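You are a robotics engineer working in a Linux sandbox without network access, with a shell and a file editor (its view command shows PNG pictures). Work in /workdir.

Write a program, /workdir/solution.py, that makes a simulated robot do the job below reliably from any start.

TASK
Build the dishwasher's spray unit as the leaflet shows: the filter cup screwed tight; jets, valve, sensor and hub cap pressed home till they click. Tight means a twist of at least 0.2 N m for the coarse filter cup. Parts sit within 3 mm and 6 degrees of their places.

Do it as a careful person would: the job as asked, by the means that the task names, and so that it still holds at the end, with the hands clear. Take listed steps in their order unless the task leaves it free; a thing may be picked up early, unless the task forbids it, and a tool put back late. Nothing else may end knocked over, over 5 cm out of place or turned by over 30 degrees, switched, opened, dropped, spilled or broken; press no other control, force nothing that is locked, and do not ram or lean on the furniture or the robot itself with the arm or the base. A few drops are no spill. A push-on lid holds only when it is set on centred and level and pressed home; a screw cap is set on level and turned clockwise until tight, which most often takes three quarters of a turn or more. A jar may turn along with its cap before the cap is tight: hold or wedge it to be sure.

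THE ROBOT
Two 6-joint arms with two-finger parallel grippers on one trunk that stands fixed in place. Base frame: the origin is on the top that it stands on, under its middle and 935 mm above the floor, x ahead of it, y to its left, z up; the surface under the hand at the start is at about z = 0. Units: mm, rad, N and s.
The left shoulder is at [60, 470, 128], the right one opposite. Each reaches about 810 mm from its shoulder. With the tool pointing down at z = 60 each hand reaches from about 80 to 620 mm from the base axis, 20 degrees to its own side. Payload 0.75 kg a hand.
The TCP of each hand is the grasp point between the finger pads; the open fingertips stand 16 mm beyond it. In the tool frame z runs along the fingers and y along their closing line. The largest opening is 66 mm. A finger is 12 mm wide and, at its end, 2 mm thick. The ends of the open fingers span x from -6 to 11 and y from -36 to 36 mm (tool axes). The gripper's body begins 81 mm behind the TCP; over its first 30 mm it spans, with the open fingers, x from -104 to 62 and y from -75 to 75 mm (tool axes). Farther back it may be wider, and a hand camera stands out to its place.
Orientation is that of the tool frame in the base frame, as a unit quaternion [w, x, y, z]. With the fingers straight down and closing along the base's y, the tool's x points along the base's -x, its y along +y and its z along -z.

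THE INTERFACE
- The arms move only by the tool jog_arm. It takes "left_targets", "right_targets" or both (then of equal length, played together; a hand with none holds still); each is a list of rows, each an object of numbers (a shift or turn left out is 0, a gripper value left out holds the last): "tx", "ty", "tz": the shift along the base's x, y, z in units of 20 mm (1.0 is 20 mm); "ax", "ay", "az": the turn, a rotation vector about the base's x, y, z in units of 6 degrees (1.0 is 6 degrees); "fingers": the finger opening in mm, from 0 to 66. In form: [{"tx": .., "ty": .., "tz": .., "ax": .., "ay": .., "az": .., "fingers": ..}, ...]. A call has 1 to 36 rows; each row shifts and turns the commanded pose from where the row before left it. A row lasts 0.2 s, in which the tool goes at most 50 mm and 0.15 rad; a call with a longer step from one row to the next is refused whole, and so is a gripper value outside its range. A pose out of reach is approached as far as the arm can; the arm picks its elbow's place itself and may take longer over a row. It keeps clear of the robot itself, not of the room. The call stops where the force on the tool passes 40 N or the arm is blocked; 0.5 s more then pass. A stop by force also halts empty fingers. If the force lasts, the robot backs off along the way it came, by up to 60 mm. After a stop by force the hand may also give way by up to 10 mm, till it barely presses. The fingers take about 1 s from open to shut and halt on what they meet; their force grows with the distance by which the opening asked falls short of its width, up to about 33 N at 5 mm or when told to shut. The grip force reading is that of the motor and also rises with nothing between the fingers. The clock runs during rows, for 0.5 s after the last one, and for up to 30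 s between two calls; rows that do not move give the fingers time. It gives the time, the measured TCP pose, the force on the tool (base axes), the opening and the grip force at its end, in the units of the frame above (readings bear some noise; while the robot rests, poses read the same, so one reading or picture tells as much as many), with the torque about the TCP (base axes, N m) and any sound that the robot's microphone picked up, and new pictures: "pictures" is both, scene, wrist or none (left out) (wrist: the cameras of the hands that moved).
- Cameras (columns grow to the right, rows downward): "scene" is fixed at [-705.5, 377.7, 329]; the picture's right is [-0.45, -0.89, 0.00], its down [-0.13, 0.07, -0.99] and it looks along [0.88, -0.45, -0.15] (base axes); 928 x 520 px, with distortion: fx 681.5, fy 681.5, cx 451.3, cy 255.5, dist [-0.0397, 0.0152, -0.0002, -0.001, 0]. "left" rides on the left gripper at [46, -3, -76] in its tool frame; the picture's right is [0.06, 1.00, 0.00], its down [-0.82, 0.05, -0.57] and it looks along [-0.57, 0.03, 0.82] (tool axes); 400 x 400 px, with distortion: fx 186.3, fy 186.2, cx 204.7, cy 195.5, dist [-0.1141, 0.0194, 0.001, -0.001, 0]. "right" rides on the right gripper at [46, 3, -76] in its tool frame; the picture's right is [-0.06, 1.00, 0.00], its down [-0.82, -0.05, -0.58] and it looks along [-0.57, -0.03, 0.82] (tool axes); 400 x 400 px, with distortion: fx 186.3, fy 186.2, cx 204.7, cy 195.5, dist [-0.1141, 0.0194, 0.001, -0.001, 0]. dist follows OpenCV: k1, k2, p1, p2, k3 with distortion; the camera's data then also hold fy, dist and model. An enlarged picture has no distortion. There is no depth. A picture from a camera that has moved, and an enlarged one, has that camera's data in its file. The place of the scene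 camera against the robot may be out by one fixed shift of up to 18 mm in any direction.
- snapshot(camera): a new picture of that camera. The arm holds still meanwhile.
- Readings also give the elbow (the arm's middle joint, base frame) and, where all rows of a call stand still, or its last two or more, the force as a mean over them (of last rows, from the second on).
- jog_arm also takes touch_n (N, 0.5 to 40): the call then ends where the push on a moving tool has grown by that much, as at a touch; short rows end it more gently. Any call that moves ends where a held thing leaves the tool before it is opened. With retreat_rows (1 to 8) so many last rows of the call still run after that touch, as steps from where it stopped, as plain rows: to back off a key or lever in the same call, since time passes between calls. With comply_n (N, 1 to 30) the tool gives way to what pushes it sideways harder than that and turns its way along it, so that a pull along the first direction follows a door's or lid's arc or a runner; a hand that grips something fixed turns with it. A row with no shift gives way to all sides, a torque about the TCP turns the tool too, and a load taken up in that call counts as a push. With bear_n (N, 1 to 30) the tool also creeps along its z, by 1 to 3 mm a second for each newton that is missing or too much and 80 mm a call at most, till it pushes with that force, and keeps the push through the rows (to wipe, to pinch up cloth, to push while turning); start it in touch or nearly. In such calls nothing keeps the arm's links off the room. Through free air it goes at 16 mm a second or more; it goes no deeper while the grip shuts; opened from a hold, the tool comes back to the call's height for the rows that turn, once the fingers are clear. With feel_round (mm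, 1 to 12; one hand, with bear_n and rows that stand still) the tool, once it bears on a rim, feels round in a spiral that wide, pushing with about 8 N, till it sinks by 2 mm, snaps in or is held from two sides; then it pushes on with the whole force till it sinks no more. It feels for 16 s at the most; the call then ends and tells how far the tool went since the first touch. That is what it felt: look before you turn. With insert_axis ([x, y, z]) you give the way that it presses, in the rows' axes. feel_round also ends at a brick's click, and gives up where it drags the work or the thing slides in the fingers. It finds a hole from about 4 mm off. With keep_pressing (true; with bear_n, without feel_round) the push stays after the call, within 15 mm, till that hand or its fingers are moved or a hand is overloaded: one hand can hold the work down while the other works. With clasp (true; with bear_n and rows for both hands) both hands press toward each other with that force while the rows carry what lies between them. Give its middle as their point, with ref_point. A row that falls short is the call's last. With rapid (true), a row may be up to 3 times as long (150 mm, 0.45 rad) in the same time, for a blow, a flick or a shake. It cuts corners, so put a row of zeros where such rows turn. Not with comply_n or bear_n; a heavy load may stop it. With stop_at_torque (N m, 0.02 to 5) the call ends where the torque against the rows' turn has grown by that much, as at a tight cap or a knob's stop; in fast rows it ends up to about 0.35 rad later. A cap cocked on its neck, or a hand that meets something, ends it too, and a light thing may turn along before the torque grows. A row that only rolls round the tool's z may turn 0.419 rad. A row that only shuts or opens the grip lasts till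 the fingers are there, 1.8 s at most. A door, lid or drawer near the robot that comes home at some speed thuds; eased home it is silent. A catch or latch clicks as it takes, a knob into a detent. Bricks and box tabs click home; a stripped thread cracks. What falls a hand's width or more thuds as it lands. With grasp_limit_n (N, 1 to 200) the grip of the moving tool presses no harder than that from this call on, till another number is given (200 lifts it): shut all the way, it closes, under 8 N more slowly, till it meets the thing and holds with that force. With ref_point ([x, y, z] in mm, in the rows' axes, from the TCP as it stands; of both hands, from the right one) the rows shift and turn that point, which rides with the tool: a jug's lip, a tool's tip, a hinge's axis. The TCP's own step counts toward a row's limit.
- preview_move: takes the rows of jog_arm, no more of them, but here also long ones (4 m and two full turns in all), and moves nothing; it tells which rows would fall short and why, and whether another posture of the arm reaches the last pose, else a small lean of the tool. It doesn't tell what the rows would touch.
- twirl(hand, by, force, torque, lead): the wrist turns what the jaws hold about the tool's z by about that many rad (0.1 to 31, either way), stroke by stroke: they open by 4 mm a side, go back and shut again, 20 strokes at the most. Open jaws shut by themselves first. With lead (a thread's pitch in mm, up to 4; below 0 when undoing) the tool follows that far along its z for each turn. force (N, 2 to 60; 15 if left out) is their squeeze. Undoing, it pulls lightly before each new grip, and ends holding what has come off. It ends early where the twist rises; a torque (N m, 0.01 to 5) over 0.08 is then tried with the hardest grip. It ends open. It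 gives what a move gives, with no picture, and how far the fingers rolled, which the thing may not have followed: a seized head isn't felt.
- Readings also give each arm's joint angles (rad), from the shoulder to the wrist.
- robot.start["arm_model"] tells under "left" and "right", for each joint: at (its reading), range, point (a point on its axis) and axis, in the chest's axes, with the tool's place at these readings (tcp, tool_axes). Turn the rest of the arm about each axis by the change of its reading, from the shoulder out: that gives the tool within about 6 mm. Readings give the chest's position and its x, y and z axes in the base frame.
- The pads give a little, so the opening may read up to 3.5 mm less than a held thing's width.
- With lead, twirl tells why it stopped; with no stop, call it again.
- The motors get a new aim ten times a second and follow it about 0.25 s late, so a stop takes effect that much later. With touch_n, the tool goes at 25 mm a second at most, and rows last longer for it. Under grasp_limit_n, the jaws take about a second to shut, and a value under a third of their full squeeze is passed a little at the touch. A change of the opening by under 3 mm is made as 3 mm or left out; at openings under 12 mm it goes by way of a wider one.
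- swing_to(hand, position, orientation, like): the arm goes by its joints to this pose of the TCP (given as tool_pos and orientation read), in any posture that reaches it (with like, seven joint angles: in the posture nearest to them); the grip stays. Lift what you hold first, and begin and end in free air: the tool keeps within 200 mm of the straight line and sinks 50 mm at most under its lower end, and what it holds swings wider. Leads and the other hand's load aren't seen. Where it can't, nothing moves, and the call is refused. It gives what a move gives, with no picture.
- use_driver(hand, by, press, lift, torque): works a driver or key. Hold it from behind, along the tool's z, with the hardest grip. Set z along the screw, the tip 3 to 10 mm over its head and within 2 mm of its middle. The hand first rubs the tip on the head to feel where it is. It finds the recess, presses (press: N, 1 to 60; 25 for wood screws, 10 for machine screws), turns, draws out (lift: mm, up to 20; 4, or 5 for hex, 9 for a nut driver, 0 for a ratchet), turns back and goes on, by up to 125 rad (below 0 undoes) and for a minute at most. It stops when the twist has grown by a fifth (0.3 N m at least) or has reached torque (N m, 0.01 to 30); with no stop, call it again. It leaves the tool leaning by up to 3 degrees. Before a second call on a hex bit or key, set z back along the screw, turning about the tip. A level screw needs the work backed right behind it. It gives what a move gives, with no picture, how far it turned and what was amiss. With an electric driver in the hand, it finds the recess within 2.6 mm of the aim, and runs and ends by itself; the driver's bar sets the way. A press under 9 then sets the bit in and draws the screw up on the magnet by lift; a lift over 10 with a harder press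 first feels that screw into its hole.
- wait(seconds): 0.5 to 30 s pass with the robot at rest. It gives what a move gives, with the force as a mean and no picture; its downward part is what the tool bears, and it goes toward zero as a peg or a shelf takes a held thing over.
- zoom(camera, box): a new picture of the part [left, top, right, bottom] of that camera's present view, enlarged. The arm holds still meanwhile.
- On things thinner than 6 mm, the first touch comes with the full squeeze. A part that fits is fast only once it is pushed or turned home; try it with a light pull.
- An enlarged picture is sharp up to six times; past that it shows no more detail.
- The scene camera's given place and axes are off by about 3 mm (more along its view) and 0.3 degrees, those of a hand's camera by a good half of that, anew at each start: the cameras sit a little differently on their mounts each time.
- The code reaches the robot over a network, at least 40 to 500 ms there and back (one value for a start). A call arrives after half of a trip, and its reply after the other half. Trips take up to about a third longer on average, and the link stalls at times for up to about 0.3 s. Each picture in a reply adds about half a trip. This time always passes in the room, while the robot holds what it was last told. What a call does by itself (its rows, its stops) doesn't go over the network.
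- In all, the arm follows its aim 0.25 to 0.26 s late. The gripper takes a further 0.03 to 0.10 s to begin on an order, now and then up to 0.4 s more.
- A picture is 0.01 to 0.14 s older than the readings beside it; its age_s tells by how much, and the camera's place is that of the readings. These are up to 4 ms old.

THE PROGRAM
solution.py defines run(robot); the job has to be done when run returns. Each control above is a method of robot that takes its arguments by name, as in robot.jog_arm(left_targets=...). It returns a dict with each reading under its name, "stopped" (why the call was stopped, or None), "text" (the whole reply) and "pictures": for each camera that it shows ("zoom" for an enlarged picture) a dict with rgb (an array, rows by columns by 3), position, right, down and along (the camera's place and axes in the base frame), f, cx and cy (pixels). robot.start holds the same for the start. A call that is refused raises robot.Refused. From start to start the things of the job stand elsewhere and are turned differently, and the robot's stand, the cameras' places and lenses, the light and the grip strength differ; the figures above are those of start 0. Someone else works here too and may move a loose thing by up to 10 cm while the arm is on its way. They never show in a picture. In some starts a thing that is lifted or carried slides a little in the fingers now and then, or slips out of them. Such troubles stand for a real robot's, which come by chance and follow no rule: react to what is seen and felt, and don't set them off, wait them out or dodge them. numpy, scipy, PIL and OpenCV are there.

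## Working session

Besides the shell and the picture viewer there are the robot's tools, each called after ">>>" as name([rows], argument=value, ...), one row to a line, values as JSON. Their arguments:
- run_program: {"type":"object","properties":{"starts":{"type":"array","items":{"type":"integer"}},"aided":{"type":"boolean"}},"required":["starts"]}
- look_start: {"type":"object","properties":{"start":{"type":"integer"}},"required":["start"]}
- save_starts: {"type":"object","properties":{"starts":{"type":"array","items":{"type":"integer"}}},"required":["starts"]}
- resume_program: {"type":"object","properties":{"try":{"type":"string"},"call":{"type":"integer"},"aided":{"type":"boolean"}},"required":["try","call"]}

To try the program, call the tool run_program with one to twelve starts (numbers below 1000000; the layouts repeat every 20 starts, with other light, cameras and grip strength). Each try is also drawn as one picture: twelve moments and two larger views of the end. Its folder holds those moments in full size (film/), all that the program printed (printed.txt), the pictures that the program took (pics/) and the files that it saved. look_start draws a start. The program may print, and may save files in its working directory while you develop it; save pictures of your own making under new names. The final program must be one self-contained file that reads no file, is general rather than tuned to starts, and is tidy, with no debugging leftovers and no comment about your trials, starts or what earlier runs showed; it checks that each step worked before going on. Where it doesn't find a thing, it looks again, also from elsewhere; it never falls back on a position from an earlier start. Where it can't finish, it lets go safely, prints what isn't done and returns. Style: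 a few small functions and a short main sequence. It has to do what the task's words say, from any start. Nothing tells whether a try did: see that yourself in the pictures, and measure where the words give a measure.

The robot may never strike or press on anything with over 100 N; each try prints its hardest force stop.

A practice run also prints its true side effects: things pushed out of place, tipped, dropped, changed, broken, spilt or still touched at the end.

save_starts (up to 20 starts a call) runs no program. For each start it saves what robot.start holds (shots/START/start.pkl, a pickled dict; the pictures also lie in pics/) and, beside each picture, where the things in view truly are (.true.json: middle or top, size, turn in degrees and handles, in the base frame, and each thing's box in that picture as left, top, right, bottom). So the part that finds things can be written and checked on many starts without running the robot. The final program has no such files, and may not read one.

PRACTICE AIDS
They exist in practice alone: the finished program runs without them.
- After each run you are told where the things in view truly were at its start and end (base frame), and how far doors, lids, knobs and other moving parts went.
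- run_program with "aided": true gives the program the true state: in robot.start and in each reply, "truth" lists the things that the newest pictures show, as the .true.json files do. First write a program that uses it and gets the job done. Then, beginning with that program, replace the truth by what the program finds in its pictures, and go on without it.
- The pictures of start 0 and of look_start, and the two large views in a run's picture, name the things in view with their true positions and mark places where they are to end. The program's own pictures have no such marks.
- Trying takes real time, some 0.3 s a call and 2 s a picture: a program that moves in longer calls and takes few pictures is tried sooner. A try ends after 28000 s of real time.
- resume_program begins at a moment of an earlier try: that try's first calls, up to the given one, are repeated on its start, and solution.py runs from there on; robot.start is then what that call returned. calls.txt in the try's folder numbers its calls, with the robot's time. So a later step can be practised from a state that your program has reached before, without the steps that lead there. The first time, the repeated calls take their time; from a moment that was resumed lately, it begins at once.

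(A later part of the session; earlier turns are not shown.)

```bash
cd /workdir && cat src/b_shape.py src/f_find.py
```

```text
# ---------------------------------------------------------------- shapes

ANY, LIGHT, DARK = (0, 0, 0), (0.33, 0.33, 0.33), (-0.33, -0.33, -0.33)
RED, BROWN, ORANGE, YELLOW, GREEN, SKY, BLUE = (tuple(np.cos(hue * DEG - turns(3))) for hue in (3, 17, 24, 50, 123, 207, 215))


def cloud(slices, spacing):
    """Points that fill a body which is given by slices (z, x range, y range)."""
    return np.vstack([grid(steps(*row[1:3], spacing), steps(*row[3:], spacing), row[:1])
                      for a, b in zip(slices, slices[1:]) for row in steps(np.hstack(a), np.hstack(b), spacing)])


@dataclass
class Solid:
    """An upright drum (size: its radius) or block (size: its half sides). Its outline is seen by its tint."""
    low: float
    high: float
    size: object
    tint: tuple = None
    x: float = 0
    y: float = 0
    bevel: float = 0
    bore: float = 0

    def corners(self):
        levels = ((self.low, self.bevel), (self.low + self.bevel, 0), (self.high - self.bevel, 0), (self.high, self.bevel))
        if np.ndim(self.size):
            return np.vstack([grid((-1, 1), (-1, 1), [z]) * (*np.subtract(self.size, less), 1) + (self.x, self.y, 0)
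                              for z, less in levels])
        return np.vstack([circle(self.x, self.y, z, self.size - less) for z, less in levels])

    def slices(self):
        half_x, half_y = np.broadcast_to(self.size, 2)
        return [(z, (self.x - half_x, self.x + half_x), (self.y - half_y, self.y + half_y)) for z in (self.low, self.high)]

    def distance(self, points):
        x, y, z = points[..., 0] - self.x, points[..., 1] - self.y, points[..., 2]
        if np.ndim(self.size):
            across = np.maximum(abs(x) - self.size[0], abs(y) - self.size[1])
        else:
            across = np.sqrt(x * x + y * y) - self.size
        along = np.maximum(self.low - z, z - self.high)
        outside = np.maximum(np.maximum(across, along), 0.707 * (across + along + self.bevel))
        return np.maximum(outside, self.bore - np.sqrt(x * x + y * y)) if self.bore else outside


@dataclass(eq=False)
class Shape:
    """A kind of part. Its frame lies in its foot, with z toward its top."""
    name: str
    solids: list
    rims: list = ()           # (points, tint) of the edges that show on its upper faces
    marks: list = ()          # (middle, inner radius, outer radius, tint) of the patches that give it away from above
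    grip: tuple = None        # the point between the pads
    width: float = 0          # how wide it is there
    bite: float = 5           # how far the fingertips go past that point
    squeeze: float = 200      # the most that the grip may press (N)
    spins: int = 16           # how many turns about its axis are told apart that all look alike
    lies: float = None        # the tilt at which it lies on its side
    disc: float = None        # the radius of the disc that tells its top from its foot

    def __post_init__(self):
        self.height = max(solid.high for solid in self.solids)
        self.corners = np.vstack([solid.corners() for solid in self.solids])
        self.points = np.vstack([cloud(solid.slices(), 16) for solid in self.solids])
        self.flip = pose(self.height * Z, np.pi * X)
        self.reach = norm(self.points - self.height / 2 * Z, axis=1).max()

    def span(self, grasp):
        """How wide it is between the fingers of a tool with this pose in its frame."""
        return self.height if abs(grasp[2, 1]) > 0.5 else self.width

    def gape(self, grasp):
        return min(self.span(grasp) + 11, 66)

    def resting(self, place, heading, tilt=0.0):
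        """Its pose when it rests on that place with its top tilted toward the heading."""
        frame = pose(place, heading * Z) @ pose(turn=tilt * Y) @ pose(-self.height / 2 * Z)
        return up(frame, place[2] - put(frame, self.corners)[:, 2].min())


@dataclass(eq=False)
class Thing:
    shape: Shape
    pose: np.ndarray
    floor: float = 0                              # the height of what it rests on while it is loose
    bears: list = field(default_factory=list)     # the things that are fitted to it
    seat: object = None                           # where it is fitted itself
    is_home: bool = False
    was_home: bool = False
    hinge: np.ndarray = None                      # the line through the fingers that pushed it last, about which it may have tipped
    presses: int = 0                              # how often a hand has come to press it home
    sureness: float = 0                           # how much speaks for the end that is taken for its top

    def move_to(self, frame):
        for thing in self.bears:
            thing.move_to(frame @ inv(self.pose) @ thing.pose)
        self.pose = frame

    def reverse(self):
        """Takes its other end for its top."""
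        self.pose, self.sureness = self.pose @ self.shape.flip, -self.sureness

    def rested(self):
        """Its pose, set right for a thing that rests on its floor."""
        tilt = self.shape.lies if self.is_lying else np.arccos(np.sign(self.axis[2]))
        heading = bearing(self.axis) if self.is_lying else bearing(self.pose[:, 1]) - np.pi / 2
        return self.shape.resting((*self.middle[:2], self.floor), heading, tilt)

    @property
    def is_lying(self):
        return abs(self.axis[2]) < 0.7

    def family(self):
        return [self] + [member for thing in self.bears for member in thing.family()]

    @property
    def at(self):
        return self.pose[:3, 3]

    @property
    def axis(self):
        return self.pose[:3, 2]

    @property
    def middle(self):
        return self.at + self.axis * self.shape.height / 2

    @property
    def points(self):
        return put(self.pose, self.shape.points)


def clearance(points, things):
    """Each point's distance from the nearest of the things, up to 70 mm."""
    nearest, flat = np.full(points.shape[:-1], 70.0), points.reshape(-1, 3)
    low, high = flat.min(0), flat.max(0)
    for thing in things:
        if norm(thing.middle - np.clip(thing.middle, low, high)) < thing.shape.reach + 70:
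            local = (points - thing.at) @ thing.pose[:3, :3]
            for solid in thing.shape.solids:
                nearest = np.minimum(nearest, solid.distance(local))
    return nearest


def ring(name, height, radius, bore, tint, bevel=0.5, **traits):
    rims = [(circle(0, 0, z, r), ANY) for z, r in ((height, radius - bevel), (height, bore + 1), (height - 1, bore), (1, bore))]
    return Shape(name, [Solid(0, height, radius, ANY if tint is LIGHT else tint, bevel=bevel, bore=bore)], rims,
                 [(height * Z, bore, radius, tint)], width=2 * radius, **traits)


def peg(name, levels, radius, tint, **traits):
    return Shape(name, [Solid(low, high, radius, tint, bevel=0.9) for low, high in zip(levels, levels[1:])], [],
                 [(1.3 * radius * Z, 0, 1.2 * radius, tint)], width=2 * radius, bite=5.3, lies=90 * DEG, **traits)


DECK, WELL = 44, 82
SENSOR_PORT, VALVE_PORT = (-64, 46), (-64, -36)
INNER_SOCKETS, END_SOCKETS = (-50, 50, -85, 85, -120, 120), (-155, 155)

SUMP = Shape('sump',
             [Solid(0, DECK - 0.1, (111, 76), None, 25), Solid(DECK, 82, 16, ANY, bevel=1.5), Solid(81, 135, 10, ANY, bevel=1),
              Solid(DECK, 52, 13.4, GREEN, *SENSOR_PORT, bore=10.3), Solid(DECK, 52, 13.4, RED, *VALVE_PORT, bore=10.3)],
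             [(grid((-85, 135), (-75, 75), [DECK]), LIGHT), (circle(WELL, 0, DECK, 26.6), DARK), (circle(0, 0, 135, 6.8), DARK)],
             [((*SENSOR_PORT, 54), 0, 14, GREEN), ((*VALVE_PORT, 54), 0, 14, RED), ((WELL, 0, DECK), 0, 26, DARK)],
             grip=70 * Z, width=32, spins=1)
SENSOR = peg('sensor', (0, 28), 10, GREEN, grip=18 * Z, disc=5.1)
VALVE = peg('valve', (0, 24), 10, RED, grip=16 * Z, disc=6.8)
WASH_JET = peg('wash jet', (0, 6, 19), 7, BLUE, grip=13 * Z, disc=1.8)
DRIVE_JET = peg('drive jet', (0, 6, 19), 7, ORANGE, grip=13 * Z, disc=3.3)
TUBE = ring('filter tube', 47, 25.6, 20.4, LIGHT, 0.7, grip=41 * Z)
SEAL = ring('hub seal', 8, 16.1, 10.3, BROWN, 0.2, grip=4.5 * Z, bite=3, squeeze=7)
BEARING = ring('bearing ring', 10, 18, 10.4, LIGHT, grip=5.5 * Z, bite=3.5)
THRUST = ring('thrust ring', 8, 15, 10.4, YELLOW, grip=4.5 * Z, bite=3)
CAP = Shape('hub cap', [Solid(0, 14.5, 16, ANY), Solid(0, 17.5, 13)], [(circle(0, 0, 17.5, 13), ANY), (circle(0, 0, 14.5, 16), ANY)],
            [(16 * Z, 0, 16, LIGHT)], grip=8 * Z, width=32, bite=4)
CUP = Shape('filter cup', [Solid(0, 47, 19.5, SKY, bevel=1.5), Solid(47, 51, 29, SKY, bevel=0.7), Solid(51, 70, 21)], [],
            [(38 * Z, 0, 32, SKY)], grip=49 * Z, width=58, lies=78 * DEG)
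STRAINER = Shape('strainer', [Solid(0, 0.9, (37, 59), bore=17.1), Solid(0, 0.9, (39, 59), None, WELL, bore=26.9),
                              Solid(0, 0.9, (9, 59), None, 40), Solid(1, 21, (5.9, 19.7), ANY, 35, bevel=1)],
                 [(grid((-37, 121), (-59, 59), [1]), ANY), (circle(0, 0, 1, 17.1), ANY), (circle(WELL, 0, 1, 26.9), ANY)],
                 [(Z, 0, 17, DARK), (WELL * X + Z, 0, 27, DARK)], grip=(35, 0, 14), width=40, spins=1)
ARM = Shape('spray arm',
            [Solid(0, 18, 22, bore=10.3), Solid(0, 12.9, (172, 15))]
            + [Solid(13, 18.3, 10.2, ORANGE if x in END_SOCKETS else ANY, x, bore=7.3) for x in INNER_SOCKETS + END_SOCKETS],
            [(circle(0, 0, 18, 10.3), DARK), (circle(0, 0, 18, 21.9), LIGHT)]
            + [(circle(x, 0, 13.2, 5), DARK) for x in INNER_SOCKETS + END_SOCKETS],
            [((x, 0, 17), 0, 11, ORANGE) for x in END_SOCKETS], grip=9 * Z, width=44, spins=2)
TOP_WORKS = Shape('room for the spray arm', [Solid(95, 138, (178, 28)), Solid(95, 147, 25)])

# In the order in which they are best told from all else.
KIT = [ARM, STRAINER, CUP, TUBE, THRUST, BEARING, CAP, SEAL, VALVE, SENSOR] + [DRIVE_JET] * 2 + [WASH_JET] * 6


# ---------------------------------------------------------------- finding the things

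CELL = 2.5
COUNTER = grid(steps(-20, 730, CELL), steps(-720, 560, CELL), [0]).reshape(len(steps(-20, 730, CELL)), -1, 3)


def patch(size):
    return cv2.getStructuringElement(cv2.MORPH_ELLIPSE, (int(size / CELL) | 1,) * 2)


def top_view(views, known, height, tint, floor=0):
    """A map of how much of the tint there is at that height: the median of the views that show each place."""
    layers, places = [], COUNTER + (floor + height) * Z
    bodies = [put(thing.pose, solid.corners()) for thing in known for solid in thing.shape.solids]
    bodies = [corners for corners in bodies if corners[:, 2].max() > floor + 0.5]
    for view in views:
        near = norm(places - view.eye, axis=-1) < 1.8 * view.eye[2]
        pixels = np.full(near.shape + (2,), -1.0)
        pixels[near] = view.pixels(places[near])
        likeness = view.rgb @ tint - 2 * abs(view.rgb @ np.cross(tint, unit(np.ones(3))))
        likeness = np.float32(likeness if tint in (LIGHT, DARK) else np.maximum(likeness, 0))
        layers.append(np.where(view.sample(pixels, cv2.erode(view.free_of(bodies), None)), view.sample(pixels, likeness), np.inf))
    layers = np.sort(layers, 0)
    shown = np.isfinite(layers).sum(0)
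    median = np.take_along_axis(layers, np.maximum(shown[None] - (tint is LIGHT), 0) // 2, 0)[0]
    return np.where(shown, median, np.median(median[shown > 0]))


def spots(bench, views, mark, floor, number, known):
    """The places that look most like the mark, each with its strength."""
    middle, inner, outer, tint = mark
    radii = np.hypot(*np.meshgrid(*[np.arange(-16, 17) * CELL] * 2))
    inside = (radii >= inner) & (radii <= outer)
    around = [radii < inner - 2] * (inner > 0) + [(radii > outer + 1) & (radii < outer + 8)]
    likeness = top_view(views, known, middle[2], tint, floor)
    strength = np.min([cv2.filter2D(likeness, -1, inside / inside.sum() - rest / rest.sum(), borderType=cv2.BORDER_REPLICATE)
                       for rest in around], 0)
    if floor:
        strength *= clearance(COUNTER + floor * Z, [bench.sump]) < 2
    peaks = (strength == cv2.dilate(strength, patch(22))) & (strength > 3)
    peaks[peaks] = cKDTree(bench.clutter).query(COUNTER[peaks] + 25 * Z)[0] > 8
    return sorted(zip(strength[peaks], COUNTER[peaks] + floor * Z), key=lambda spot: -spot[0])[:number]


def resting_poses(shape, place):
    """The ways, unlike in their outline, in which a round part may rest on that place."""
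    headings = () if not shape.lies else turns(6) / 2 if shape.disc else turns(20)
    return [shape.resting(place, 0)] + [shape.resting(place, heading, shape.lies) for heading in headings]


def guesses(bench, views, shape, floor=0, slack=5):
    """Where the shape's marks suggest it: for each such place its strength and the poses it may have there."""
    known = FIXTURES if shape is SUMP else bench.things
    if len(shape.marks) == 1:
        return [(strength, resting_poses(shape, place))
                for strength, place in spots(bench, views, shape.marks[0], floor, KIT.count(shape) + 2, known)]
    marks = [(np.multiply(mark[0], (1, 1, 0)), spots(bench, views, mark, floor, 25, known)) for mark in shape.marks]
    pairs = [(min(s, t), [pose(a, (bearing(b - a) - bearing(second - first)) * Z) @ pose(-first)])
             for (first, ones), (second, others) in combinations(marks, 2)
             for s, a in ones for t, b in others if abs(norm(b - a) - norm(second - first)) < slack + 0.03 * norm(b - a)]
    return sorted(pairs, key=lambda pair: -pair[0])[:4 * shape.spins]


def sliding(thing, shift, turn, play=1.0):
    """The doubt of a resting thing's pose: it may have slid and turned; the rest is the camera's own play."""
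    is_round = thing.shape.spins > 2 and abs(thing.axis[2]) > 0.9
    return shift, shift, 1.5 * play, 0.005 * play, 0.005 * play, 0 if is_round else turn


def best_fit(views, known, shape, poses):
    """The pose, out of these, that is borne out best by three of the views with a good sight of the place."""
    first = Thing(shape, poses[0])
    views = sorted(views, key=lambda view: -unhidden(view, first.points, known).mean() ** 2 / norm(first.middle - view.eye))[:5]

    def refit(view, frame, search):
        return fit(view, Thing(shape, frame), sliding(Thing(shape, frame), search, 0.2, 0.2), search, known)

    starts = sorted((refit(view, frame, 0.3 * shape.width + 2) for view in views[:2 + 2 * (len(poses) == 1)] for frame in poses), reverse=True)
    rounds = [sorted(refit(view, start.pose, 4) for view in views)[-3:] for start in starts[:4]]
    return max(Fit(np.mean([found.score for found in fits[fits[0].count == 0:] or fits]), max(fits).pose) for fits in rounds)


def find_parts(bench, views, shapes, floor=0):
    """Adds those of the missing parts of these shapes that the views show resting at that height."""
    for shape in dict.fromkeys(shapes):
        guessed = guesses(bench, views, shape, floor) if bench.lacks(shape) else []
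        fits = [(strength, best_fit(views, bench.things, shape, poses))
                for strength, poses in guessed if strength > 0.3 * guessed[0][0]]
        for strength, found in sorted(fits, key=lambda entry: -entry[0] * entry[1].score ** 4 * 0.4 ** bench.mishaps_at(entry[1].pose)):
            part = Thing(shape, found.pose, floor)
            is_new = clearance(part.middle[None], bench.things)[0] > 3
            log('.cand', shape.name, float(strength), found.score, part.middle, is_new)
            if found.score > 0.42 and is_new and bench.lacks(shape):
                bench.loose.append(part)


def sight_sump(view, guess):
    sump, found = view.hand.bench.sump, Fit(0, guess)
    for doubt, search in ((10, 10, 10, 0.05, 0.05, 0.1), 25), ((20, 20, 20, 0.1, 0.1, 0.1), 0):
        load = [Thing(part.shape, found.pose @ inv(sump.pose) @ part.pose) for part in sump.family()[1:]] if sump else []
        found = fit(view, Thing(SUMP, found.pose), doubt, search, load)
    return found


def sump_fits(bench, views):
    return (sight_sump(view, poses[0]) for view in views for _, poses in guesses(bench, [view], SUMP, slack=9))


def find_sump(bench, views):
    """The sump's rough pose, from views that need not agree with each other."""
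    fits = [*sump_fits(bench, views), *(sight_sump(view, bench.sump.pose) for view in views if bench.sump)]
    best = max(fits, key=lambda found: found.count * found.score ** 4, default=Fit())
    if best.score < 0.5:
        raise Trouble('the sump is not to be seen')
    return Thing(SUMP, best.pose).rested()


def find_clutter(views, known):
    """Points on the large light things about: a flared wire basket, and boards that lie or lean back."""
    light = top_view(views, known, 10, LIGHT)
    light *= (clearance(COUNTER, known) > 12) / np.median(light)
    filled = cv2.morphologyEx(np.uint8(light > 1.7), cv2.MORPH_CLOSE, patch(40))
    cv2.drawContours(filled, cv2.findContours(filled, cv2.RETR_EXTERNAL, cv2.CHAIN_APPROX_SIMPLE)[0], -1, 1, cv2.FILLED)
    large = filled & cv2.dilate(cv2.erode(filled, patch(140)), patch(200))
    solid = cv2.morphologyEx(np.uint8(light > 1.5), cv2.MORPH_OPEN, patch(25))
    basket = large & (cv2.blur(large * (solid - 0.33), (81, 81)) < 0)
    slopes = 1.6 * CELL * cv2.distanceTransform(large - basket, cv2.DIST_L2, 3)
    inside = cv2.erode(large, patch(10))
    basket, heights = inside & cv2.dilate(basket, patch(160)), inside * np.maximum(slopes, 30)
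    layers = [(z, (heights >= z) | cv2.dilate(basket, patch(0.27 * z)) * (z < 125)) for z in range(25, 270, 16)]
    lines = (np.indices(large.shape) % 4 == 0).sum(0)
    return np.vstack([COUNTER[layer * lines > cv2.erode(layer, None)] + z * Z for z, layer in layers])
```

```bash
cd /workdir && cat src/g_survey.py src/h_plan.py
```

```text
# ---------------------------------------------------------------- looking

STATIONS = ((240, 500), (380, 470), (470, 370), (440, 190), (360, 90), (250, 90), (140, 140), (190, 300))


def look_from(hand, tools):
    """The view from the first of these poses that the hand can take, if there is one."""
    space = Space(hand)
    for tool, cost in zip(tools, strain(hand.side, np.array(tools))):
        if cost < 4 and space.leeway(tool, 66) > 20:
            with suppress(NoRoom):
                travel(hand, tool, 66)
                return [hand.look()]
    return []


def overview(bench, heading):
    """Views of the whole counter from above."""
    return [view for hand in bench.hands for x, y in STATIONS
            for view in look_from(hand, [pose((x, -y * hand.side, z)) @ attitude(heading * hand.side) for z in (220, 190)])]


def orbit(hand, centre):
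    """Views of that point with the wrist in many postures."""
    outward, views = unit((centre - shoulder(hand.side)) * (1, 1, 0)), []
    for heading, tilt in ((150, -25), (120, -45), (60, -25), (10, -25), (0, 0), (-60, -5), (-100, -30), (-150, -45)):
        facing = attitude(bearing(outward) + heading * DEG, tilt * DEG) @ pose((28, 0, -158))
        views += look_from(hand, [pose(centre - back * outward) @ facing for back in range(0, 260, 20)])
    return views


def survey(bench, heading):
    """Finds the sump, measures the arms' errors on it, and then finds all else."""
    views = overview(bench, heading)
    bench.first_views = bench.first_views or views
    sump = find_sump(bench, views)
    near_views = [view for hand in bench.hands[::-1] for view in orbit(hand, put(sump, (25, 0, 60)))]
    sightings = [(view, found) for view in views + near_views if (found := sight_sump(view, sump)).is_sure]
    log('sightings', [view.hand.name[0] + '%d' % (found.score * 100) for view, found in sightings])
    if any(sum(view.hand is hand for view, _ in sightings) < 5 for hand in bench.hands):
        raise Trouble('the sump is not seen well enough')
    bench.sump = Thing(SUMP, calibrate(bench.hands, sightings, sump), is_home=True)
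    log('sump', g6(np.eye(4), bench.sump.pose), [hand.errors[:6] / DEG for hand in bench.hands])
    first_views, views = ([view.hand.view(*view.source) for view in some] for some in (bench.first_views, views + near_views))
    bench.site = next((found for found in sump_fits(bench, first_views) if found.is_sure), bench.sump).pose[:3, 3]
    for heading in 0.8, -0.8, None:
        bench.clutter = UNSEEN
        find_parts(bench, views, [ARM])
        bench.clutter = find_clutter(views, bench.things)
        find_parts(bench, views, KIT)
        log('found', len(bench.loose), draw_map(bench, views))
        if heading is None or not any(map(bench.lacks, KIT)):
            break
        views += overview(bench, heading)


def search(bench, heading):
    """Looks how the sump and the spray arm on it stand now, and for the missing parts, on the counter and on the sump."""
    views, arm = overview(bench, heading), bench.fitted(ARM)
    sump = find_sump(bench, views)
    log('sump again', g6(bench.sump.pose, sump))
    if abs(put(sump, SUMP.corners) - put(bench.sump.pose, SUMP.corners)).max() > 6:
        bench.sump.move_to(sump)
    if arm:
        poses = [arm.pose @ pose(turn=angle * Z) for angle in steps(-1.5, 1.5, 0.1)]
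        found = best_fit(views, bench.besides(*arm.family()), ARM, poses)
        log('arm again', found.score, g6(arm.pose, found.pose))
        arm.move_to(pose(arm.at, bearing(found.pose[:, 0]) * Z))
    for floor in 0, DECK + 1:
        find_parts(bench, views, KIT, floor)
    log('found', len(bench.loose), draw_map(bench, views))


def measure(view, thing, doubt, reach=0.0, least=0.33):
    """The pose in which the view shows the thing."""
    found = fit(view, thing, doubt, reach, view.hand.bench.besides(thing))
    log('see', thing.shape.name, found.score, found.count, g6(thing.pose, found.pose))
    if found.score < least or found.count < 24:
        raise Trouble('the %s is not where it was' % thing.shape.name)
    return found.pose


def is_reversed(view, part):
    """Looks for the disc on the end that is taken for the top. Tells whether the other end is the likelier top."""
    shape, top = part.shape, put(part.pose, part.shape.height * Z)
    if not shape.disc or unit(view.eye - top) @ part.axis < 0.55:
        return False
    pixels, scale = view.pixels(put(part.pose, circle(0, 0, shape.height, shape.disc))), view.scale(top)
    shifts = grid(*[steps(-1.5, 1.5, 0.15) * scale] * 2)
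    strength = contrast(view, pixels[:, None] + shifts, unit(pixels - pixels.mean(0)), np.zeros((len(pixels), 3)), 0.25 * scale)
    clearness = np.log(np.median(strength, 0).max() / (np.percentile(strength, 30) + 0.3) + 0.1)
    part.sureness = min(part.sureness + (clearness - 1.07) * (1 if part.is_lying else 3), 1.2)
    log('disc', shape.name, float(clearness), float(part.sureness), 'lying' if part.is_lying else 'up', 'facing', unit(view.eye - top) @ part.axis, crop(view, top))
    return part.sureness < 0


def examine(hand, part):
    """Measures a loose part from close by. Returns its pose as this hand sees it."""
    shape, others = part.shape, hand.bench.besides(part)
    view = hand.look(np.vstack([part.points + offset for offset in circle(0, 0, 0, 9)[::9]]))
    found = fit(view, part, sliding(part, 5, 0.15, 0.6), 8, others)
    if found.score < 0.6:
        poses = [part.pose] + (resting_poses(shape, (*part.middle[:2], part.floor)) if shape.lies else [])
        found = best_fit([view], others, shape, poses)
    rested = Thing(shape, Thing(shape, found.pose, part.floor).rested())
    part.pose = moved(rested.pose, Thing(shape, found.pose).middle - rested.middle)
    hand.bench.loose.remove(part)
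    part.pose = seen = measure(view, part, sliding(part, 3, 0.1, 0.1), least=0.47)
    hand.bench.loose.append(part)
    if is_reversed(view, part):
        part.reverse()
    part.pose = part.rested()
    return seen


def in_hand(view, part, others):
    """The fit of a held part. It may have slid, but it counts as tipped only where nothing else fits."""
    axes, lever = view.tool[:3, :3], part.at - put(view.tool, PINCH)
    doubt = np.block([[axes, np.cross(axes.T, lever).T], [0 * axes, axes]]) * (1.5, 1, 1.2, 0.01, 0.015, 0.015)

    def tipped(angle, reach=3):
        start = view.tool @ pose(PINCH, angle * Y) @ pose(-PINCH) @ inv(view.tool) @ part.pose
        return fit(view, Thing(part.shape, start), doubt, reach, others)

    found = clearly_better(tipped(0, 0), tipped(0), 0.05)
    return found if found.score > 0.45 else clearly_better(found, max(tipped(0, 7), *map(tipped, steps(-0.3, 0.3, 0.1))), 0.2)


def clearly_better(usual, rival, margin):
    return rival if rival.score > usual.score + margin else usual


def check_grasp(hand):
    """Measures how the part sits in the fingers. Tells whether its top is at the end that was taken for it."""
    part, view = hand.held, hand.look(hand.held.points)
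    found = in_hand(view, part, hand.bench.besides(part))
    log('see', part.shape.name, found.score, found.count)
    if found.score < 0.3:
        raise Trouble('the %s is not as it was in the fingers' % part.shape.name)
    part.pose = found.pose
    log('  in hand', g6(inv(hand.grasp), inv(view.tool) @ part.pose))
    was_wrong = is_reversed(view, part)
    if was_wrong:
        part.reverse()
        hand.picked_at = hand.picked_at @ part.shape.flip
    hand.grasp = inv(part.pose) @ view.tool
    return not was_wrong


def sticks_in(hand, seat):
    """Whether the seat's part is seen in it or, unless it fits loosely, on its mouth."""
    frame = seat.frame(sight_guide(hand, seat.guide, seat.at))
    perch = up(frame, seat.mouth - 2)
    poses = [frame] + [perch, *perch @ spins(8) @ pose(turn=0.5 * Y)] * (seat.fit != 'loose')
    view = hand.look(np.vstack([put(frame, seat.shape.points) for frame in poses]))
    found = max(fit(view, Thing(seat.shape, frame), (1, 1, 2, 0.08, 0.08, 0.02), 2, hand.bench.things) for frame in poses)
    log('in seat?', seat.shape.name, found.score, found.count, g6(frame, found.pose))
    return found.score > 0.55


def sight_arm(hand, least):
    """The mounted spray arm's pose as this hand sees it. It may have swung on its hub."""
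    arm = hand.bench.fitted(ARM)
    seen = measure(hand.look(), arm, (1.5, 1.5, 1, 0.02, 0.02, 0.08), 10, least)
    arm.move_to(pose(arm.at, bearing(seen[:, 0]) * Z))
    return seen


def sight_guide(hand, shape, spot):
    """The pose of a fitted thing as this hand sees it round that spot of it."""
    bench, guide = hand.bench, hand.bench.fitted(shape)
    if shape is ARM:
        try:
            seen = sight_arm(hand, 0.47)
        except Trouble:     # the hand may hide nearly all of it
            seen = measure(hand.look(put(guide.pose, circle(*spot, 35))), guide, (2, 2, 1, 0.002, 0.002, 0.002), 5, 0.42)
    else:
        is_covered = hand.held and hand.held.shape is STRAINER
        sump = measure(hand.look(), bench.sump, (3, 3, 1.5, 0.004, 0.004, 0.003 if is_covered else 0.04), 8)
        seen = sump @ inv(bench.sump.pose) @ guide.pose
        bench.sump.move_to(Thing(SUMP, sump).rested())
    view = hand.look(put(seen, circle(*spot, 35)))
    close = clearly_better(*(fit(view, Thing(shape, seen), (shift, shift, 0.8, 0.002, 0.002, 0.002), reach, bench.besides(guide))
                             for shift, reach in ((0.8, 0), (2, 5))), 0.05)
    log('close', shape.name, close.score, close.count, g6(seen, close.pose))
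    return close.pose if close.score > 0.4 else seen


# ---------------------------------------------------------------- choosing how to take things

RISE = 30     # how far above its work a hand stops to look


@dataclass(eq=False)
class Seat:
    shape: Shape
    guide: Shape        # what the part goes into or onto
    at: tuple           # where its foot comes to rest, in the guide's frame
    mouth: float        # how far above that it first meets the guide
    fit: str = 'loose'  # or 'click', 'tight' or 'screw'
    ledges: tuple = ()  # further heights at which it may catch

    def frame(self, guide_pose):
        """The part's upright pose in this seat."""
        return pose(put(guide_pose, self.at), bearing(guide_pose[:, 0]) * Z)


# In the leaflet's order.
SEATS = [Seat(SENSOR, SUMP, (*SENSOR_PORT, 45.2), 6.8, 'click'), Seat(VALVE, SUMP, (*VALVE_PORT, 45.2), 6.8, 'click'),
         Seat(TUBE, SUMP, (WELL, 0, 11.7), 32.3), Seat(STRAINER, SUMP, (0, 0, 44.5), 90.5, ledges=(37.5, 14.2)),
         Seat(CUP, TUBE, (0, 0, 4.7), 42.3, 'screw'),
         Seat(SEAL, SUMP, (0, 0, 82), 53, 'tight'), Seat(BEARING, SUMP, (0, 0, 90.3), 44.7), Seat(ARM, SUMP, (0, 0, 100.5), 34.5),
         Seat(THRUST, SUMP, (0, 0, 118.5), 16.5), Seat(CAP, SUMP, (0, 0, 126.5), 8.5, 'click'),
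         *(Seat(WASH_JET, ARM, (x, 0, 13), 5.3, 'click') for x in INNER_SOCKETS),
         *(Seat(DRIVE_JET, ARM, (x, 0, 13), 5.3, 'click') for x in END_SOCKETS)]


def next_seats(bench):
    """The free seats for the kind of part that comes next."""
    free = [seat for seat in SEATS if all(thing.seat is not seat for thing in bench.things)]
    return [seat for seat in free if seat.shape is free[0].shape]


def seated(bench, seat, **state):
    """The seat's part as it is to sit."""
    return Thing(seat.shape, seat.frame(bench.fitted(seat.guide).pose), seat=seat, **state)


@dataclass(eq=False)
class Hold:
    hand: Hand
    grasp: np.ndarray     # the tool's pose in the part's frame
    skew: float = 0       # how far the fingers turn the part as they shut

    def tools(self, thing):
        """The tool poses in which the hold fits the thing where it is."""
        return thing.pose @ spins(thing.shape.spins) @ self.grasp @ pose(PINCH, self.skew * Z) @ pose(-PINCH)


def grasp_at(point, slant, bite, heading=0.0):
    return pose(point) @ attitude(heading, -slant * DEG) @ pose(bite * Z - PINCH)


def grasps(shape):
    """The firm ways to hold a part: from its top, and ever more from its side."""
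    firm = [grasp_at(shape.grip, slant, shape.bite - 2.5 * abs(np.sin(2 * slant * DEG)), heading)
            for slant in ((0, 20, 33, 39, 45, 52, 65, 90, 110, -90) if shape.lies else (0, 18, 33))
            for heading in turns(1 + (shape.spins == 1))]
    return firm + [shape.flip @ grasp_at(shape.grip, 45, 2.8)] * bool(shape.disc)


def cramped_holds(hand, shape):
    """More ways to get a peg out of a tight place: with the very fingertips, from end to end, across it or askew."""
    middle = shape.height / 2 * Z
    ways = [(pose(middle, np.pi / 2 * X) @ pose(2.5 * Z - PINCH), 0)]
    ways += [(grasp_at(middle, side * slant, 2.5), skew) for slant in range(50, 131, 10) for side in (1, -1)
             for skew in (0, 11, -11, 22, -22) if not skew or slant in (70, 90, 110)]
    return [Hold(hand, pose(turn=roll * DEG * Z) @ grasp, skew * DEG) for grasp, skew in ways for roll in (0, 7.5, -7.5)]


def touches(point, leans=(0, 18, 33, 45)):
    """Tool poses in which the fingertips, upright or leaning, touch this point from above."""
    return np.vstack([pose(point) @ spins(16) @ attitude(0, -lean * DEG) @ pose(5 * (lean > 0) * X - PINCH)
                      for lean in leans])


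def prop_spot(arm, seat):
    """Where the spray arm is to be held down while a jet is pressed into this seat: at its other end."""
    end = END_SOCKETS[seat.at[0] < 0]
    return end, 0, 32.5 if any(jet.seat.at[0] == end for jet in arm.bears) else 13.5


def prop_pose(hand, seat):
    arm = hand.bench.fitted(ARM)
    return Space(hand).easiest(touches(put(arm.pose, prop_spot(arm, seat)) + 10 * Z), 0, RISE)


def space_at(hand, seat, part):
    """The room for a hand that works at this seat, and what the other hand's help there costs."""
    prop, cost = prop_pose(hand.other, seat) if seat and seat.guide is ARM else (None, 0)
    return Space(hand, prop, [part]), cost


def resting_places(bench, part):
    """The part as it could be set down on the free places of the counter."""
    shape, places = part.shape, grid(steps(110, 470, 45), steps(-360, 360, 45), [0])
    columns = places[:, None] + steps(0, 120, 20)[:, None] * Z
    is_free = Space(bench.hands[0], without=[part]).distance(columns).min(1) > shape.width / 2 + 30
    attitudes = [(0, 0)] + [(heading, shape.lies) for heading in turns(12) if shape.lies]
    return [Thing(shape, shape.resting(place, *angles)) for place in places[is_free] for angles in attitudes
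            if shape.spins > 2]


def stays_in_reach(bench, part, place):
    """Whether the part, if left in this place, can still be taken with ease once the spray arm is on."""
    top_works = Thing(TOP_WORKS, bench.sump.pose)
    for hand in bench.hands:
        space = Space(hand, without=[part], extras=[top_works])
        if any(space.easiest(Hold(hand, grasp).tools(place), part.shape.gape(grasp), RISE)[1] < 2.5 for grasp in grasps(part.shape)):
            return True
    return False


def plan(bench, part, starts, goals):
    """The cheapest chain of holds and resting places that takes the part from one of the starts to one of the goals."""
    holds = [Hold(hand, grasp) for hand in bench.hands for grasp in grasps(part.shape)]
    makeshifts = [hold for hand in bench.hands for hold in cramped_holds(hand, part.shape) if part.shape.disc]
    places, spaces = goals + resting_places(bench, part), cache(lambda hand, seat: space_at(hand, seat, part))
    tickets, reached = count(), set()
    queue = [(0, next(tickets), None, [start]) for start in starts]
    while queue:
        cost, _, unchecked, chain_so_far = heappop(queue)
        last = chain_so_far[-1]
        if last in reached or cost == np.inf:
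            continue
        if unchecked:
            hold, place, estimate = unchecked
            space, help_cost = spaces(hold.hand, place.seat)
            rise = RISE + (place.seat.mouth if place.seat else 0)
            cost += help_cost + space.easiest(hold.tools(place), part.shape.gape(hold.grasp), rise)[1] - estimate
            heappush(queue, (cost, next(tickets), None, chain_so_far))
        elif last in goals:
            log('plan', part.shape.name, float(cost), tell(chain_so_far))
            return chain_so_far
        else:
            reached.add(last)
            for following in set(places if isinstance(last, Hold) else holds + makeshifts * (last in starts)) - reached:
                hold, place = (last, following) if isinstance(last, Hold) else (following, last)
                estimate = strain(hold.hand.side, hold.tools(place)).min()
                detour = 7 * (place not in goals) if following is place else 12 * (hold not in holds) + 12 * abs(hold.skew)
                heappush(queue, (cost + estimate + detour, next(tickets), (hold, place, estimate), chain_so_far + [following]))
    raise NoRoom('no way to take the %s to its place' % part.shape.name)
```

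```bash
cd /workdir && cat src/i_work.py
```

```text
# ---------------------------------------------------------------- taking and fitting the parts

GRIP_BEARS = 0.85     # the push that a grip bears without slipping, as a share of its squeeze


def easiest_tool(hand, tools, opening, part, seat=None):
    tool, _ = space_at(hand, seat, part)[0].easiest(tools, opening, RISE + (seat.mouth if seat else 0))
    if tool is None:
        raise NoRoom('no room for the hand at the %s' % part.shape.name)
    return tool


def holds(hand, width):
    return -5 < hand.opening - width < 1.5


def shut_on(hand, shape, width, squeeze):
    hand.grip(0, grasp_limit_n=squeeze)
    log('grip', hand.opening, hand.readings[hand.name + '_gripper_force'])
    if not holds(hand, width):
        raise Trouble('the fingers missed the %s' % shape.name)


def pick(hold, part, slack):
    """Looks closely at the part and lifts it, unless it turns out to lie otherwise than planned for, by more than the slack."""
    hand, shape, expected = hold.hand, part.shape, part.pose
    tool = easiest_tool(hand, hold.tools(part), shape.gape(hold.grasp), part)
    travel(hand, up(tool, RISE), wide(shape.gape(hold.grasp)))
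    seen = examine(hand, part)
    if norm(part.at - expected[:3, 3]) > slack or part.axis @ expected[:3, 2] < 0.99:
        return
    tool = seen @ inv(expected) @ tool
    hand.settle(up(tool, 18), 1.2, 2, stride=10, fingers=shape.gape(hold.grasp))
    hand.settle(tool, 0.7, 3, stride=6)
    log('at grasp', g6(tool, hand.tool))
    if hand.above(tool) > 4:
        raise Trouble('the fingers do not get round the %s' % shape.name)
    shut_on(hand, shape, shape.span(hold.grasp), shape.squeeze)
    hand.held, hand.grasp, hand.picked_at = part, hold.grasp, tool @ inv(hold.grasp)
    hand.glide(up(tool, RISE), 12)
    check_grasp(hand)


def let_go(hand):
    opening, hand.held = hand.held.shape.gape(hand.grasp) if hand.held else min(hand.opening + 10, 66), None
    hand.grip(opening)
    hand.glide(up(hand.tool, 25), 8)


def set_down(hand, place, floor):
    part = hand.held
    hand.settle(up(place @ hand.grasp, 5), 1, 2, stride=10)
    hand.glide(up(place @ hand.grasp, -0.7), 2)
    log('set down', g6(place, part.pose))
    let_go(hand)
    part.floor = floor
    part.pose = part.rested()


def prop(hand, seat):
    """Sets the shut fingers on the spray arm's other end, so that a push on this seat can't lever the cap off."""
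    arm = hand.bench.fitted(ARM)
    spot, (tool, _) = prop_spot(arm, seat), prop_pose(hand, seat)
    expected = put(arm.pose, spot)
    travel(hand, up(tool, RISE), wide(0))
    tool = moved(tool, (put(sight_guide(hand, ARM, spot), spot) - expected) * (1, 1, 0))
    hand.grip(0, grasp_limit_n=200)
    hand.settle(tool, 0.8, 3, stride=10)
    hand.glide(up(tool, -10), 3)
    log('prop', hand.name, g6(up(tool, -10), hand.tool))


def go_to_work(hand, tool, seat, opening=None):
    is_propped = seat and seat.guide is ARM
    if is_propped:
        prop(hand.other, seat)
    travel(hand, tool, opening, alone=not is_propped)


def lift_prop(hand, seat):
    if seat.guide is ARM:
        hand.glide(up(hand.tool, 25), 6)


def push(pushes):
    """Has each hand of these (hand, tool pose, newtons) push down from that pose, all at once."""
    targets = {}
    for hand, tool, force in pushes:
        q = hand.joints_at(tool)
        targets[hand.name + '_targets'] = hand.rows(np.linspace(hand.aim, hand.aim_for(q, 0) + hand.load(q, -force * Z), 4)[1:])
    hand.call('jog_arm', **targets)


def press(hand, seat, goal, most):
    """Pushes toward the goal ever harder, till it clicks, catches, skids or bears that force. Tells whether it clicked."""
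    bench, propped, force, heights = hand.bench, hand.other.tool, 3, [hand.above(goal)]

    def push_with(newtons):
        pushes = [(hand, up(goal, hand.above(goal)), newtons)]
        push(pushes + [(hand.other, propped, newtons * abs(seat.at[0]) / END_SOCKETS[1])] * (seat.guide is ARM))

    with suppress(Trouble):
        while force <= most and 'snap' not in bench.heard and heights[-1] > -3.5:
            before = norm(gap(goal, hand.tool)[:2])
            push_with(force)
            log('  push', force, g6(goal, hand.tool), hand.readings[hand.name + '_ft_force'], g6(propped, hand.other.tool)[:3], hand.readings[hand.other.name + '_ft_force'])
            heights.append(hand.above(goal))
            is_caught = force >= 15 and heights[-1] > max(heights[2] - 0.4, seat.mouth - 2)
            if hand.held and (is_caught or norm(gap(goal, hand.tool)[:2]) > max(before + 1.5, 2.8)):
                break
            force += 3 * (heights[-1] > heights[-2] - 2)
    push_with(0)
    return 'snap' in bench.heard


def lower(hand, goal, height, depth):
    """Eases the tool this far past a height above the goal at which it may catch. Tells whether it got by."""
    hand.settle(up(goal, height + 3.5), stride=12)
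    log('above', g6(up(goal, height + 3.5), hand.tool))
    hand.glide(up(goal, height - depth), 2.2)
    log('  lower', float(height - depth), g6(goal, hand.tool), hand.readings[hand.name + '_ft_force'])
    return hand.above(goal) < height - depth / 2


def seat_in_sight(hand, seat):
    """The held part's pose in the seat, as the hand sees it, turned as little as may be."""
    guide = sight_guide(hand, seat.guide, np.add(seat.at, seat.mouth * Z))
    frames = seat.frame(guide) @ spins(seat.shape.spins if seat.shape.spins <= 2 else 720)
    return frames[np.argmax(frames[:, :3, 1] @ hand.held.pose[:3, 1])]


def enters(hand, seat, place):
    """Tries to put the held part into that place. Tells whether it went in far enough to be let go."""
    part, goal = hand.held, place @ hand.grasp
    if seat.fit == 'tight':
        lower(hand, goal, seat.mouth, 3)
        press(hand, seat, goal, 6)
        return check_grasp(hand) and norm((seat_in_sight(hand, seat)[:3, 3] - part.middle)[:2]) < 2
    if seat.fit == 'click':
        lower(hand, goal, seat.mouth, 3)
        start = hand.tool
        if press(hand, seat, goal, GRIP_BEARS * hand.readings[hand.name + '_gripper_force']):
            return True
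        return hand.above(start) < -1.5 and check_grasp(hand) and norm(seat_in_sight(hand, seat)[:3, 3] - part.at) < seat.mouth - 1.5
    if not all(lower(hand, goal, height, 7) for height in (seat.mouth, *seat.ledges)):
        return False
    hand.glide(goal, 5)
    log('  down', g6(goal, hand.tool), hand.readings[hand.name + '_ft_force'])
    return hand.above(goal) < 7


def insert(hand, seat, nudge):
    """Puts the held part into the seat, or lifts it again if it catches."""
    bench, part, place = hand.bench, hand.held, seat_in_sight(hand, seat)
    if enters(hand, seat, moved(place, nudge)):
        is_home = seat.fit == 'loose' or 'snap' in bench.heard
        bench.loose.remove(part)
        bench.fitted(seat.guide).bears.append(seated(bench, seat, is_home=is_home, hinge=hand.tool[:3, 1]))
        let_go(hand)
        log('FITTED', part.shape.name, is_home, after(hand, bench.fitted(seat.guide).bears[-1]))
    else:
        hand.glide(up(place @ hand.grasp, seat.mouth + RISE), 9)
        check_grasp(hand)
    lift_prop(hand.other, seat)


def first_plan(bench, parts, goals):
    """A plan for the part in hand, or else for the nearest of these that has any. Returns the part, too."""
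    for hand in bench.hands:
        if hand.held:
            return hand.held, plan(bench, hand.held, [Hold(hand, hand.grasp)], goals)
    trouble = Trouble('the %s is not to be found' % goals[0].shape.name)
    for part in sorted(parts, key=lambda part: (not part.sureness, norm(part.at - bench.sump.at))):
        is_unsure = part.shape.disc and part.is_lying and not part.sureness
        try:
            steps_ahead = plan(bench, part, [part] + [Thing(part.shape, part.pose @ part.shape.flip)] * bool(is_unsure), goals)
        except Trouble as reason:
            trouble = reason
            continue
        part.pose = steps_ahead[0].pose
        return part, steps_ahead
    raise trouble


def bring(bench, parts, goals):
    """Takes one of the parts to one of the goals, setting it down and taking it anew wherever that is needed."""
    nudges = [0 * Z, 0 * Z, *circle(0, 0, 0, 1.2)[::9]]
    for move in range(20):
        part, (first, second, *_) = first_plan(bench, parts, goals)
        parts = [part]
        if isinstance(second, Hold):
            pick(second, part, 5 + move)
            continue
        hand, seat = first.hand, second.seat
        tool = easiest_tool(hand, first.tools(second), part.shape.gape(first.grasp), part, seat)
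        go_to_work(hand, up(tool, RISE + (seat.mouth if seat else 0)), seat)
        if check_grasp(hand):
            insert(hand, seat, nudges.pop(0)) if seat else set_down(hand, tool @ inv(first.grasp), 0)
        if second in goals and not hand.held:
            return
        if not nudges:
            break
    raise Trouble('the %s does not get to its place' % part.shape.name)


def install(bench, seats):
    bring(bench, [part for part in bench.loose if part.shape is seats[0].shape], [seated(bench, seat) for seat in seats])


def clear_away(bench):
    """Moves those loose parts into the open that the spray arm would shut in."""
    for part in [part for part in bench.loose if part.shape is not ARM and not stays_in_reach(bench, part, part)]:
        clutter = cKDTree(np.vstack([bench.clutter] + [fixture.points for fixture in FIXTURES]))
        bring(bench, [part], [place for place in resting_places(bench, part)
                              if norm(place.at - bench.sump.at) > 260 and clutter.query(place.at)[0] > 150])


def pressing_pose(bench, part):
    """The hand, and its pose, with which the fingertips best rest on a part in its seat: across its hinge if they can."""
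    seat, options = part.seat, []
    for hand in bench.hands:
        space, help_cost = space_at(hand, seat, part)
        for slant in (0, 18, 33):
            tools = touches(part.at + (part.shape.height - 10) * Z, [slant])
            for chosen, extra in (abs(tools[:, :3, 1] @ part.hinge) < 0.4, 0), (..., 25):
                tool, cost = space.easiest(tools[chosen], part.shape.gape(np.eye(4)), RISE + seat.mouth + 10)
                options.append((cost + help_cost + slant + extra, hand, tool))
    cost, hand, tool = min(options, key=lambda option: option[0])
    if cost == np.inf:
        raise NoRoom('no room to press the %s' % part.shape.name)
    return hand, up(tool, 10)


def squeeze_upright(bench, part):
    """Grips a part that sticks in its seat. Returns the hand, and its pose with the fingertips on the part once that is home."""
    seat, shape, (hand, goal) = part.seat, part.shape, pressing_pose(bench, part)
    expected, gape = part.at, shape.gape(np.eye(4))
    go_to_work(hand, up(goal, RISE + seat.mouth), seat, wide(gape))
    goal = moved(goal, put(sight_guide(hand, seat.guide, np.add(seat.at, seat.mouth * Z)), seat.at) - expected)
    hand.settle(up(goal, seat.mouth + 5), 1, 2, stride=10, fingers=gape)
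    hand.settle(up(goal, seat.mouth - 3 - shape.height + shape.grip[2] - shape.bite), 0.7, 3, stride=5)
    hand.grip(0, grasp_limit_n=min(shape.squeeze, 15))
    log('  squeezed', hand.opening, g6(goal, hand.tool), 'slant', np.arccos(-goal[2, 2]) / DEG, 'hinge', goal[:3, 1] @ part.hinge)
    part.hinge, part.presses = goal[:3, 1], part.presses + 1
    return hand, goal


def take_out(hand, part):
    """Lifts a part that is gripped in its seat, to be set down in the open and taken anew."""
    bench, hold = hand.bench, Hold(hand, inv(part.pose) @ hand.tool)
    place = plan(bench, part, [hold], resting_places(bench, part))[1]
    hand.picked_at = easiest_tool(hand, hold.tools(place), part.shape.gape(hold.grasp), part) @ inv(hold.grasp)
    hand.grip(0, grasp_limit_n=200)
    hand.glide(up(hand.tool, RISE), 6)
    if holds(hand, part.shape.width):
        hand.held, hand.grasp = Thing(part.shape, part.pose, sureness=-1), hold.grasp
        bench.fitted(part.seat.guide).bears.remove(part)
        bench.loose.append(hand.held)


def press_home(bench, part):
    """Presses a part home with the fingertips set apart. One that has just failed to click this way is taken out."""
    seat, shape, (hand, goal) = part.seat, part.shape, squeeze_upright(bench, part)
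    if seat.fit == 'click' and part.presses % 2 == 0 and holds(hand, shape.width) and 'snap' not in bench.heard:
        take_out(hand, part)
        raise Trouble('the %s does not click' % shape.name)
    is_upright, may_be_mute = hand.opening < shape.width + 1.5, seat.fit == 'tight' or part.was_home
    hand.grip(shape.gape(np.eye(4)), grasp_limit_n=200)
    hand.glide(up(goal, seat.mouth + 5), 6)
    if is_upright:
        hand.grip(shape.width * (0.8 if seat.fit == 'tight' else 0.45))
        lower(hand, goal, seat.mouth, 4)
        part.is_home = press(hand, seat, goal, 30 if part.was_home else 36) or may_be_mute and abs(hand.above(goal)) < 2.5
    log('  ended', hand.above(goal), hand.opening)
    if hand.above(goal) < -2.5 and not part.is_home:
        bench.fitted(seat.guide).bears.remove(part)
    hand.glide(up(goal, seat.mouth + 20), 9)
    lift_prop(hand.other, seat)
    log('PRESSED', shape.name, bool(part.is_home), after(hand, part))
    if not part.is_home:
        raise Trouble('the %s is not home' % shape.name)


def take_to_turn(bench, part, angle, squeeze):
    """Grips a fitted part from above, so that the wrist can turn it by that angle. Returns the hand."""
    seat, grasp, options = part.seat, grasps(part.shape)[0], []
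    for hand in bench.hands:
        space = Space(hand, without=[part])
        for tool in Hold(hand, grasp).tools(part):
            sweep = np.array([rolled(tool, turn) for turn in steps(0, angle, 0.3)])
            cost = strain(hand.side, sweep).max()
            if cost < np.inf and abs(np.diff(joints_for(hand.side, sweep)[:, 5])).max() < 1:
                openings = np.pad([part.shape.width] * (len(sweep) - 2), 1, constant_values=part.shape.gape(grasp))
                options += [(cost, hand, tool)] * bool(min(map(space.room, sweep, openings)) > 1)
    if not options:
        raise NoRoom('no room to turn the %s' % part.shape.name)
    _, hand, tool = min(options, key=lambda option: option[0])
    expected = part.at
    travel(hand, up(tool, RISE + 10), part.shape.gape(grasp))
    sight_guide(hand, SUMP, (0, 0, DECK))
    tool = moved(tool, measure(hand.look(part.points), part, (2, 2, 2, 0.005, 0.005, 0), 5)[:3, 3] - expected)
    hand.settle(up(tool, 16), 1, 2)
    hand.settle(tool, 0.6, 3, stride=6)
    shut_on(hand, part.shape, part.shape.width, squeeze)
    return hand


def rolled(tool, angle):
    """The tool turned anticlockwise about the upright line through its fingertips."""
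    tip = put(tool, PINCH)
    return pose(tip, angle * Z) @ pose(-tip) @ tool


def screw_tight(bench, cup, stroke=-3.9, pitch=4.0):
    """Turns the cup clockwise by its flange till the twist has grown well past what counts as tight."""
    free_twists = []
    for _ in range(5):
        hand = take_to_turn(bench, cup, stroke, 24)
        start = hand.tool
        for angles in np.linspace(0, stroke, 66)[1:].reshape(-1, 5):
            hand.jog([hand.aim_for(hand.joints_at(up(rolled(start, angle), angle * pitch / (2 * np.pi))), 0) for angle in angles])
            twist = hand.readings[hand.name + '_moment'][2]
            log('  turn', float(angles[-1]), hand.readings[hand.name + '_moment'], hand.readings[hand.name + '_ft_force'], g6(start, hand.tool)[2], 'lag %.4f' % (hand.aim[5] - hand.joints[5]))
            cup.is_home = len(free_twists) > 0 and twist > np.median(free_twists) + 0.27
            if cup.is_home:
                break
            free_twists.append(min(twist, 0.2))
        cup.pose = up(cup.pose, hand.tool[2, 3] - start[2, 3])
        let_go(hand)
        if cup.is_home:
            log('TIGHT', after(hand, cup))
            return
    raise Trouble('the filter cup does not get tight')


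def nearer_hand(bench, point):
    return min(bench.hands, key=lambda hand: norm(point - shoulder(hand.side)))


def go_over(bench, point, part):
    """Takes the nearer hand to that point, to look at the part. Returns the hand."""
    hand = nearer_hand(bench, point)
    travel(hand, easiest_tool(hand, touches(point), 66, part), 66)
    return hand


def search_seats(bench):
    """Looks whether a missing part has dropped into the seat that it was meant for."""
    for seat in next_seats(bench):
        part = seated(bench, seat, is_home=seat.fit == 'loose', hinge=X)
        if bench.lacks(seat.shape) and sticks_in(go_over(bench, part.middle + (seat.mouth + 50) * Z, part), seat):
            bench.fitted(seat.guide).bears.append(part)


def slide_back(bench):
    """Drags the sump by its hub back to where it stood at first, so that it covers and hems in no part."""
    sump, grasp, hand = bench.sump, grasps(SUMP)[0], nearer_hand(bench, bench.site)
    expected, way, space = sump.at, (bench.site - sump.at) * (1, 1, 0), Space(hand, without=sump.family())
    tools = sump.pose @ spins(16) @ grasp
    ends = pose(1.3 * way) @ tools
    suits = [abs(end[:3, 1] @ unit(way)) > 0.6 and space.room(end, 66) > 1 for end in ends]
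    tool = easiest_tool(hand, tools[suits & (strain(hand.side, ends) < np.inf)], SUMP.gape(grasp), sump)
    travel(hand, up(tool, 70 + RISE), wide(SUMP.gape(grasp)))
    tool = moved(tool, sight_guide(hand, SUMP, SUMP.height * Z)[:3, 3] - expected)
    hand.settle(tool, 1, 3, stride=12, fingers=SUMP.gape(grasp))
    shut_on(hand, SUMP, SUMP.width, 200)
    aim = goal = moved(tool, way)
    for _ in range(4):
        hand.glide(aim, 7)
        log('  drag', g6(goal, hand.tool), hand.readings[hand.name + '_ft_force'])
        short = gap(hand.tool, goal)[:3] * (1, 1, 0)
        if norm(short) < 7:
            break
        aim = moved(aim, np.clip(0.7 * short, -20, 20))
    hand.glide(hand.tool)
    sump.move_to(moved(sump.pose, gap(tool, hand.tool)[:3] * (1, 1, 0)))
    let_go(hand)
    log('SLID', way, g6(goal, hand.tool))


def arm_angle(bench):
    """How far the spray arm has to turn to lie along the sump."""
    return (gap(bench.fitted(ARM).pose, bench.sump.pose)[5] + np.pi / 2) % np.pi - np.pi / 2


def straighten_arm(bench):
    """Turns the spray arm back along the sump if it has swung round on its hub."""
    arm = bench.fitted(ARM)
    for _ in range(4):
        hand = go_over(bench, arm.at + 90 * Z, arm)
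        sight_guide(hand, SUMP, (0, 0, DECK))
        sight_arm(hand, 0.35)
        angle = arm_angle(bench)
        log('arm angle', angle / DEG)
        if abs(angle) < 2.5 * DEG:
            return
        hand = take_to_turn(bench, arm, angle, 8)
        hand.glide(rolled(hand.tool, angle))
        let_go(hand)
        arm.move_to(moved(arm.pose, np.r_[0, 0, 0, angle * Z]))
    raise Trouble('the spray arm does not lie along the sump')
```

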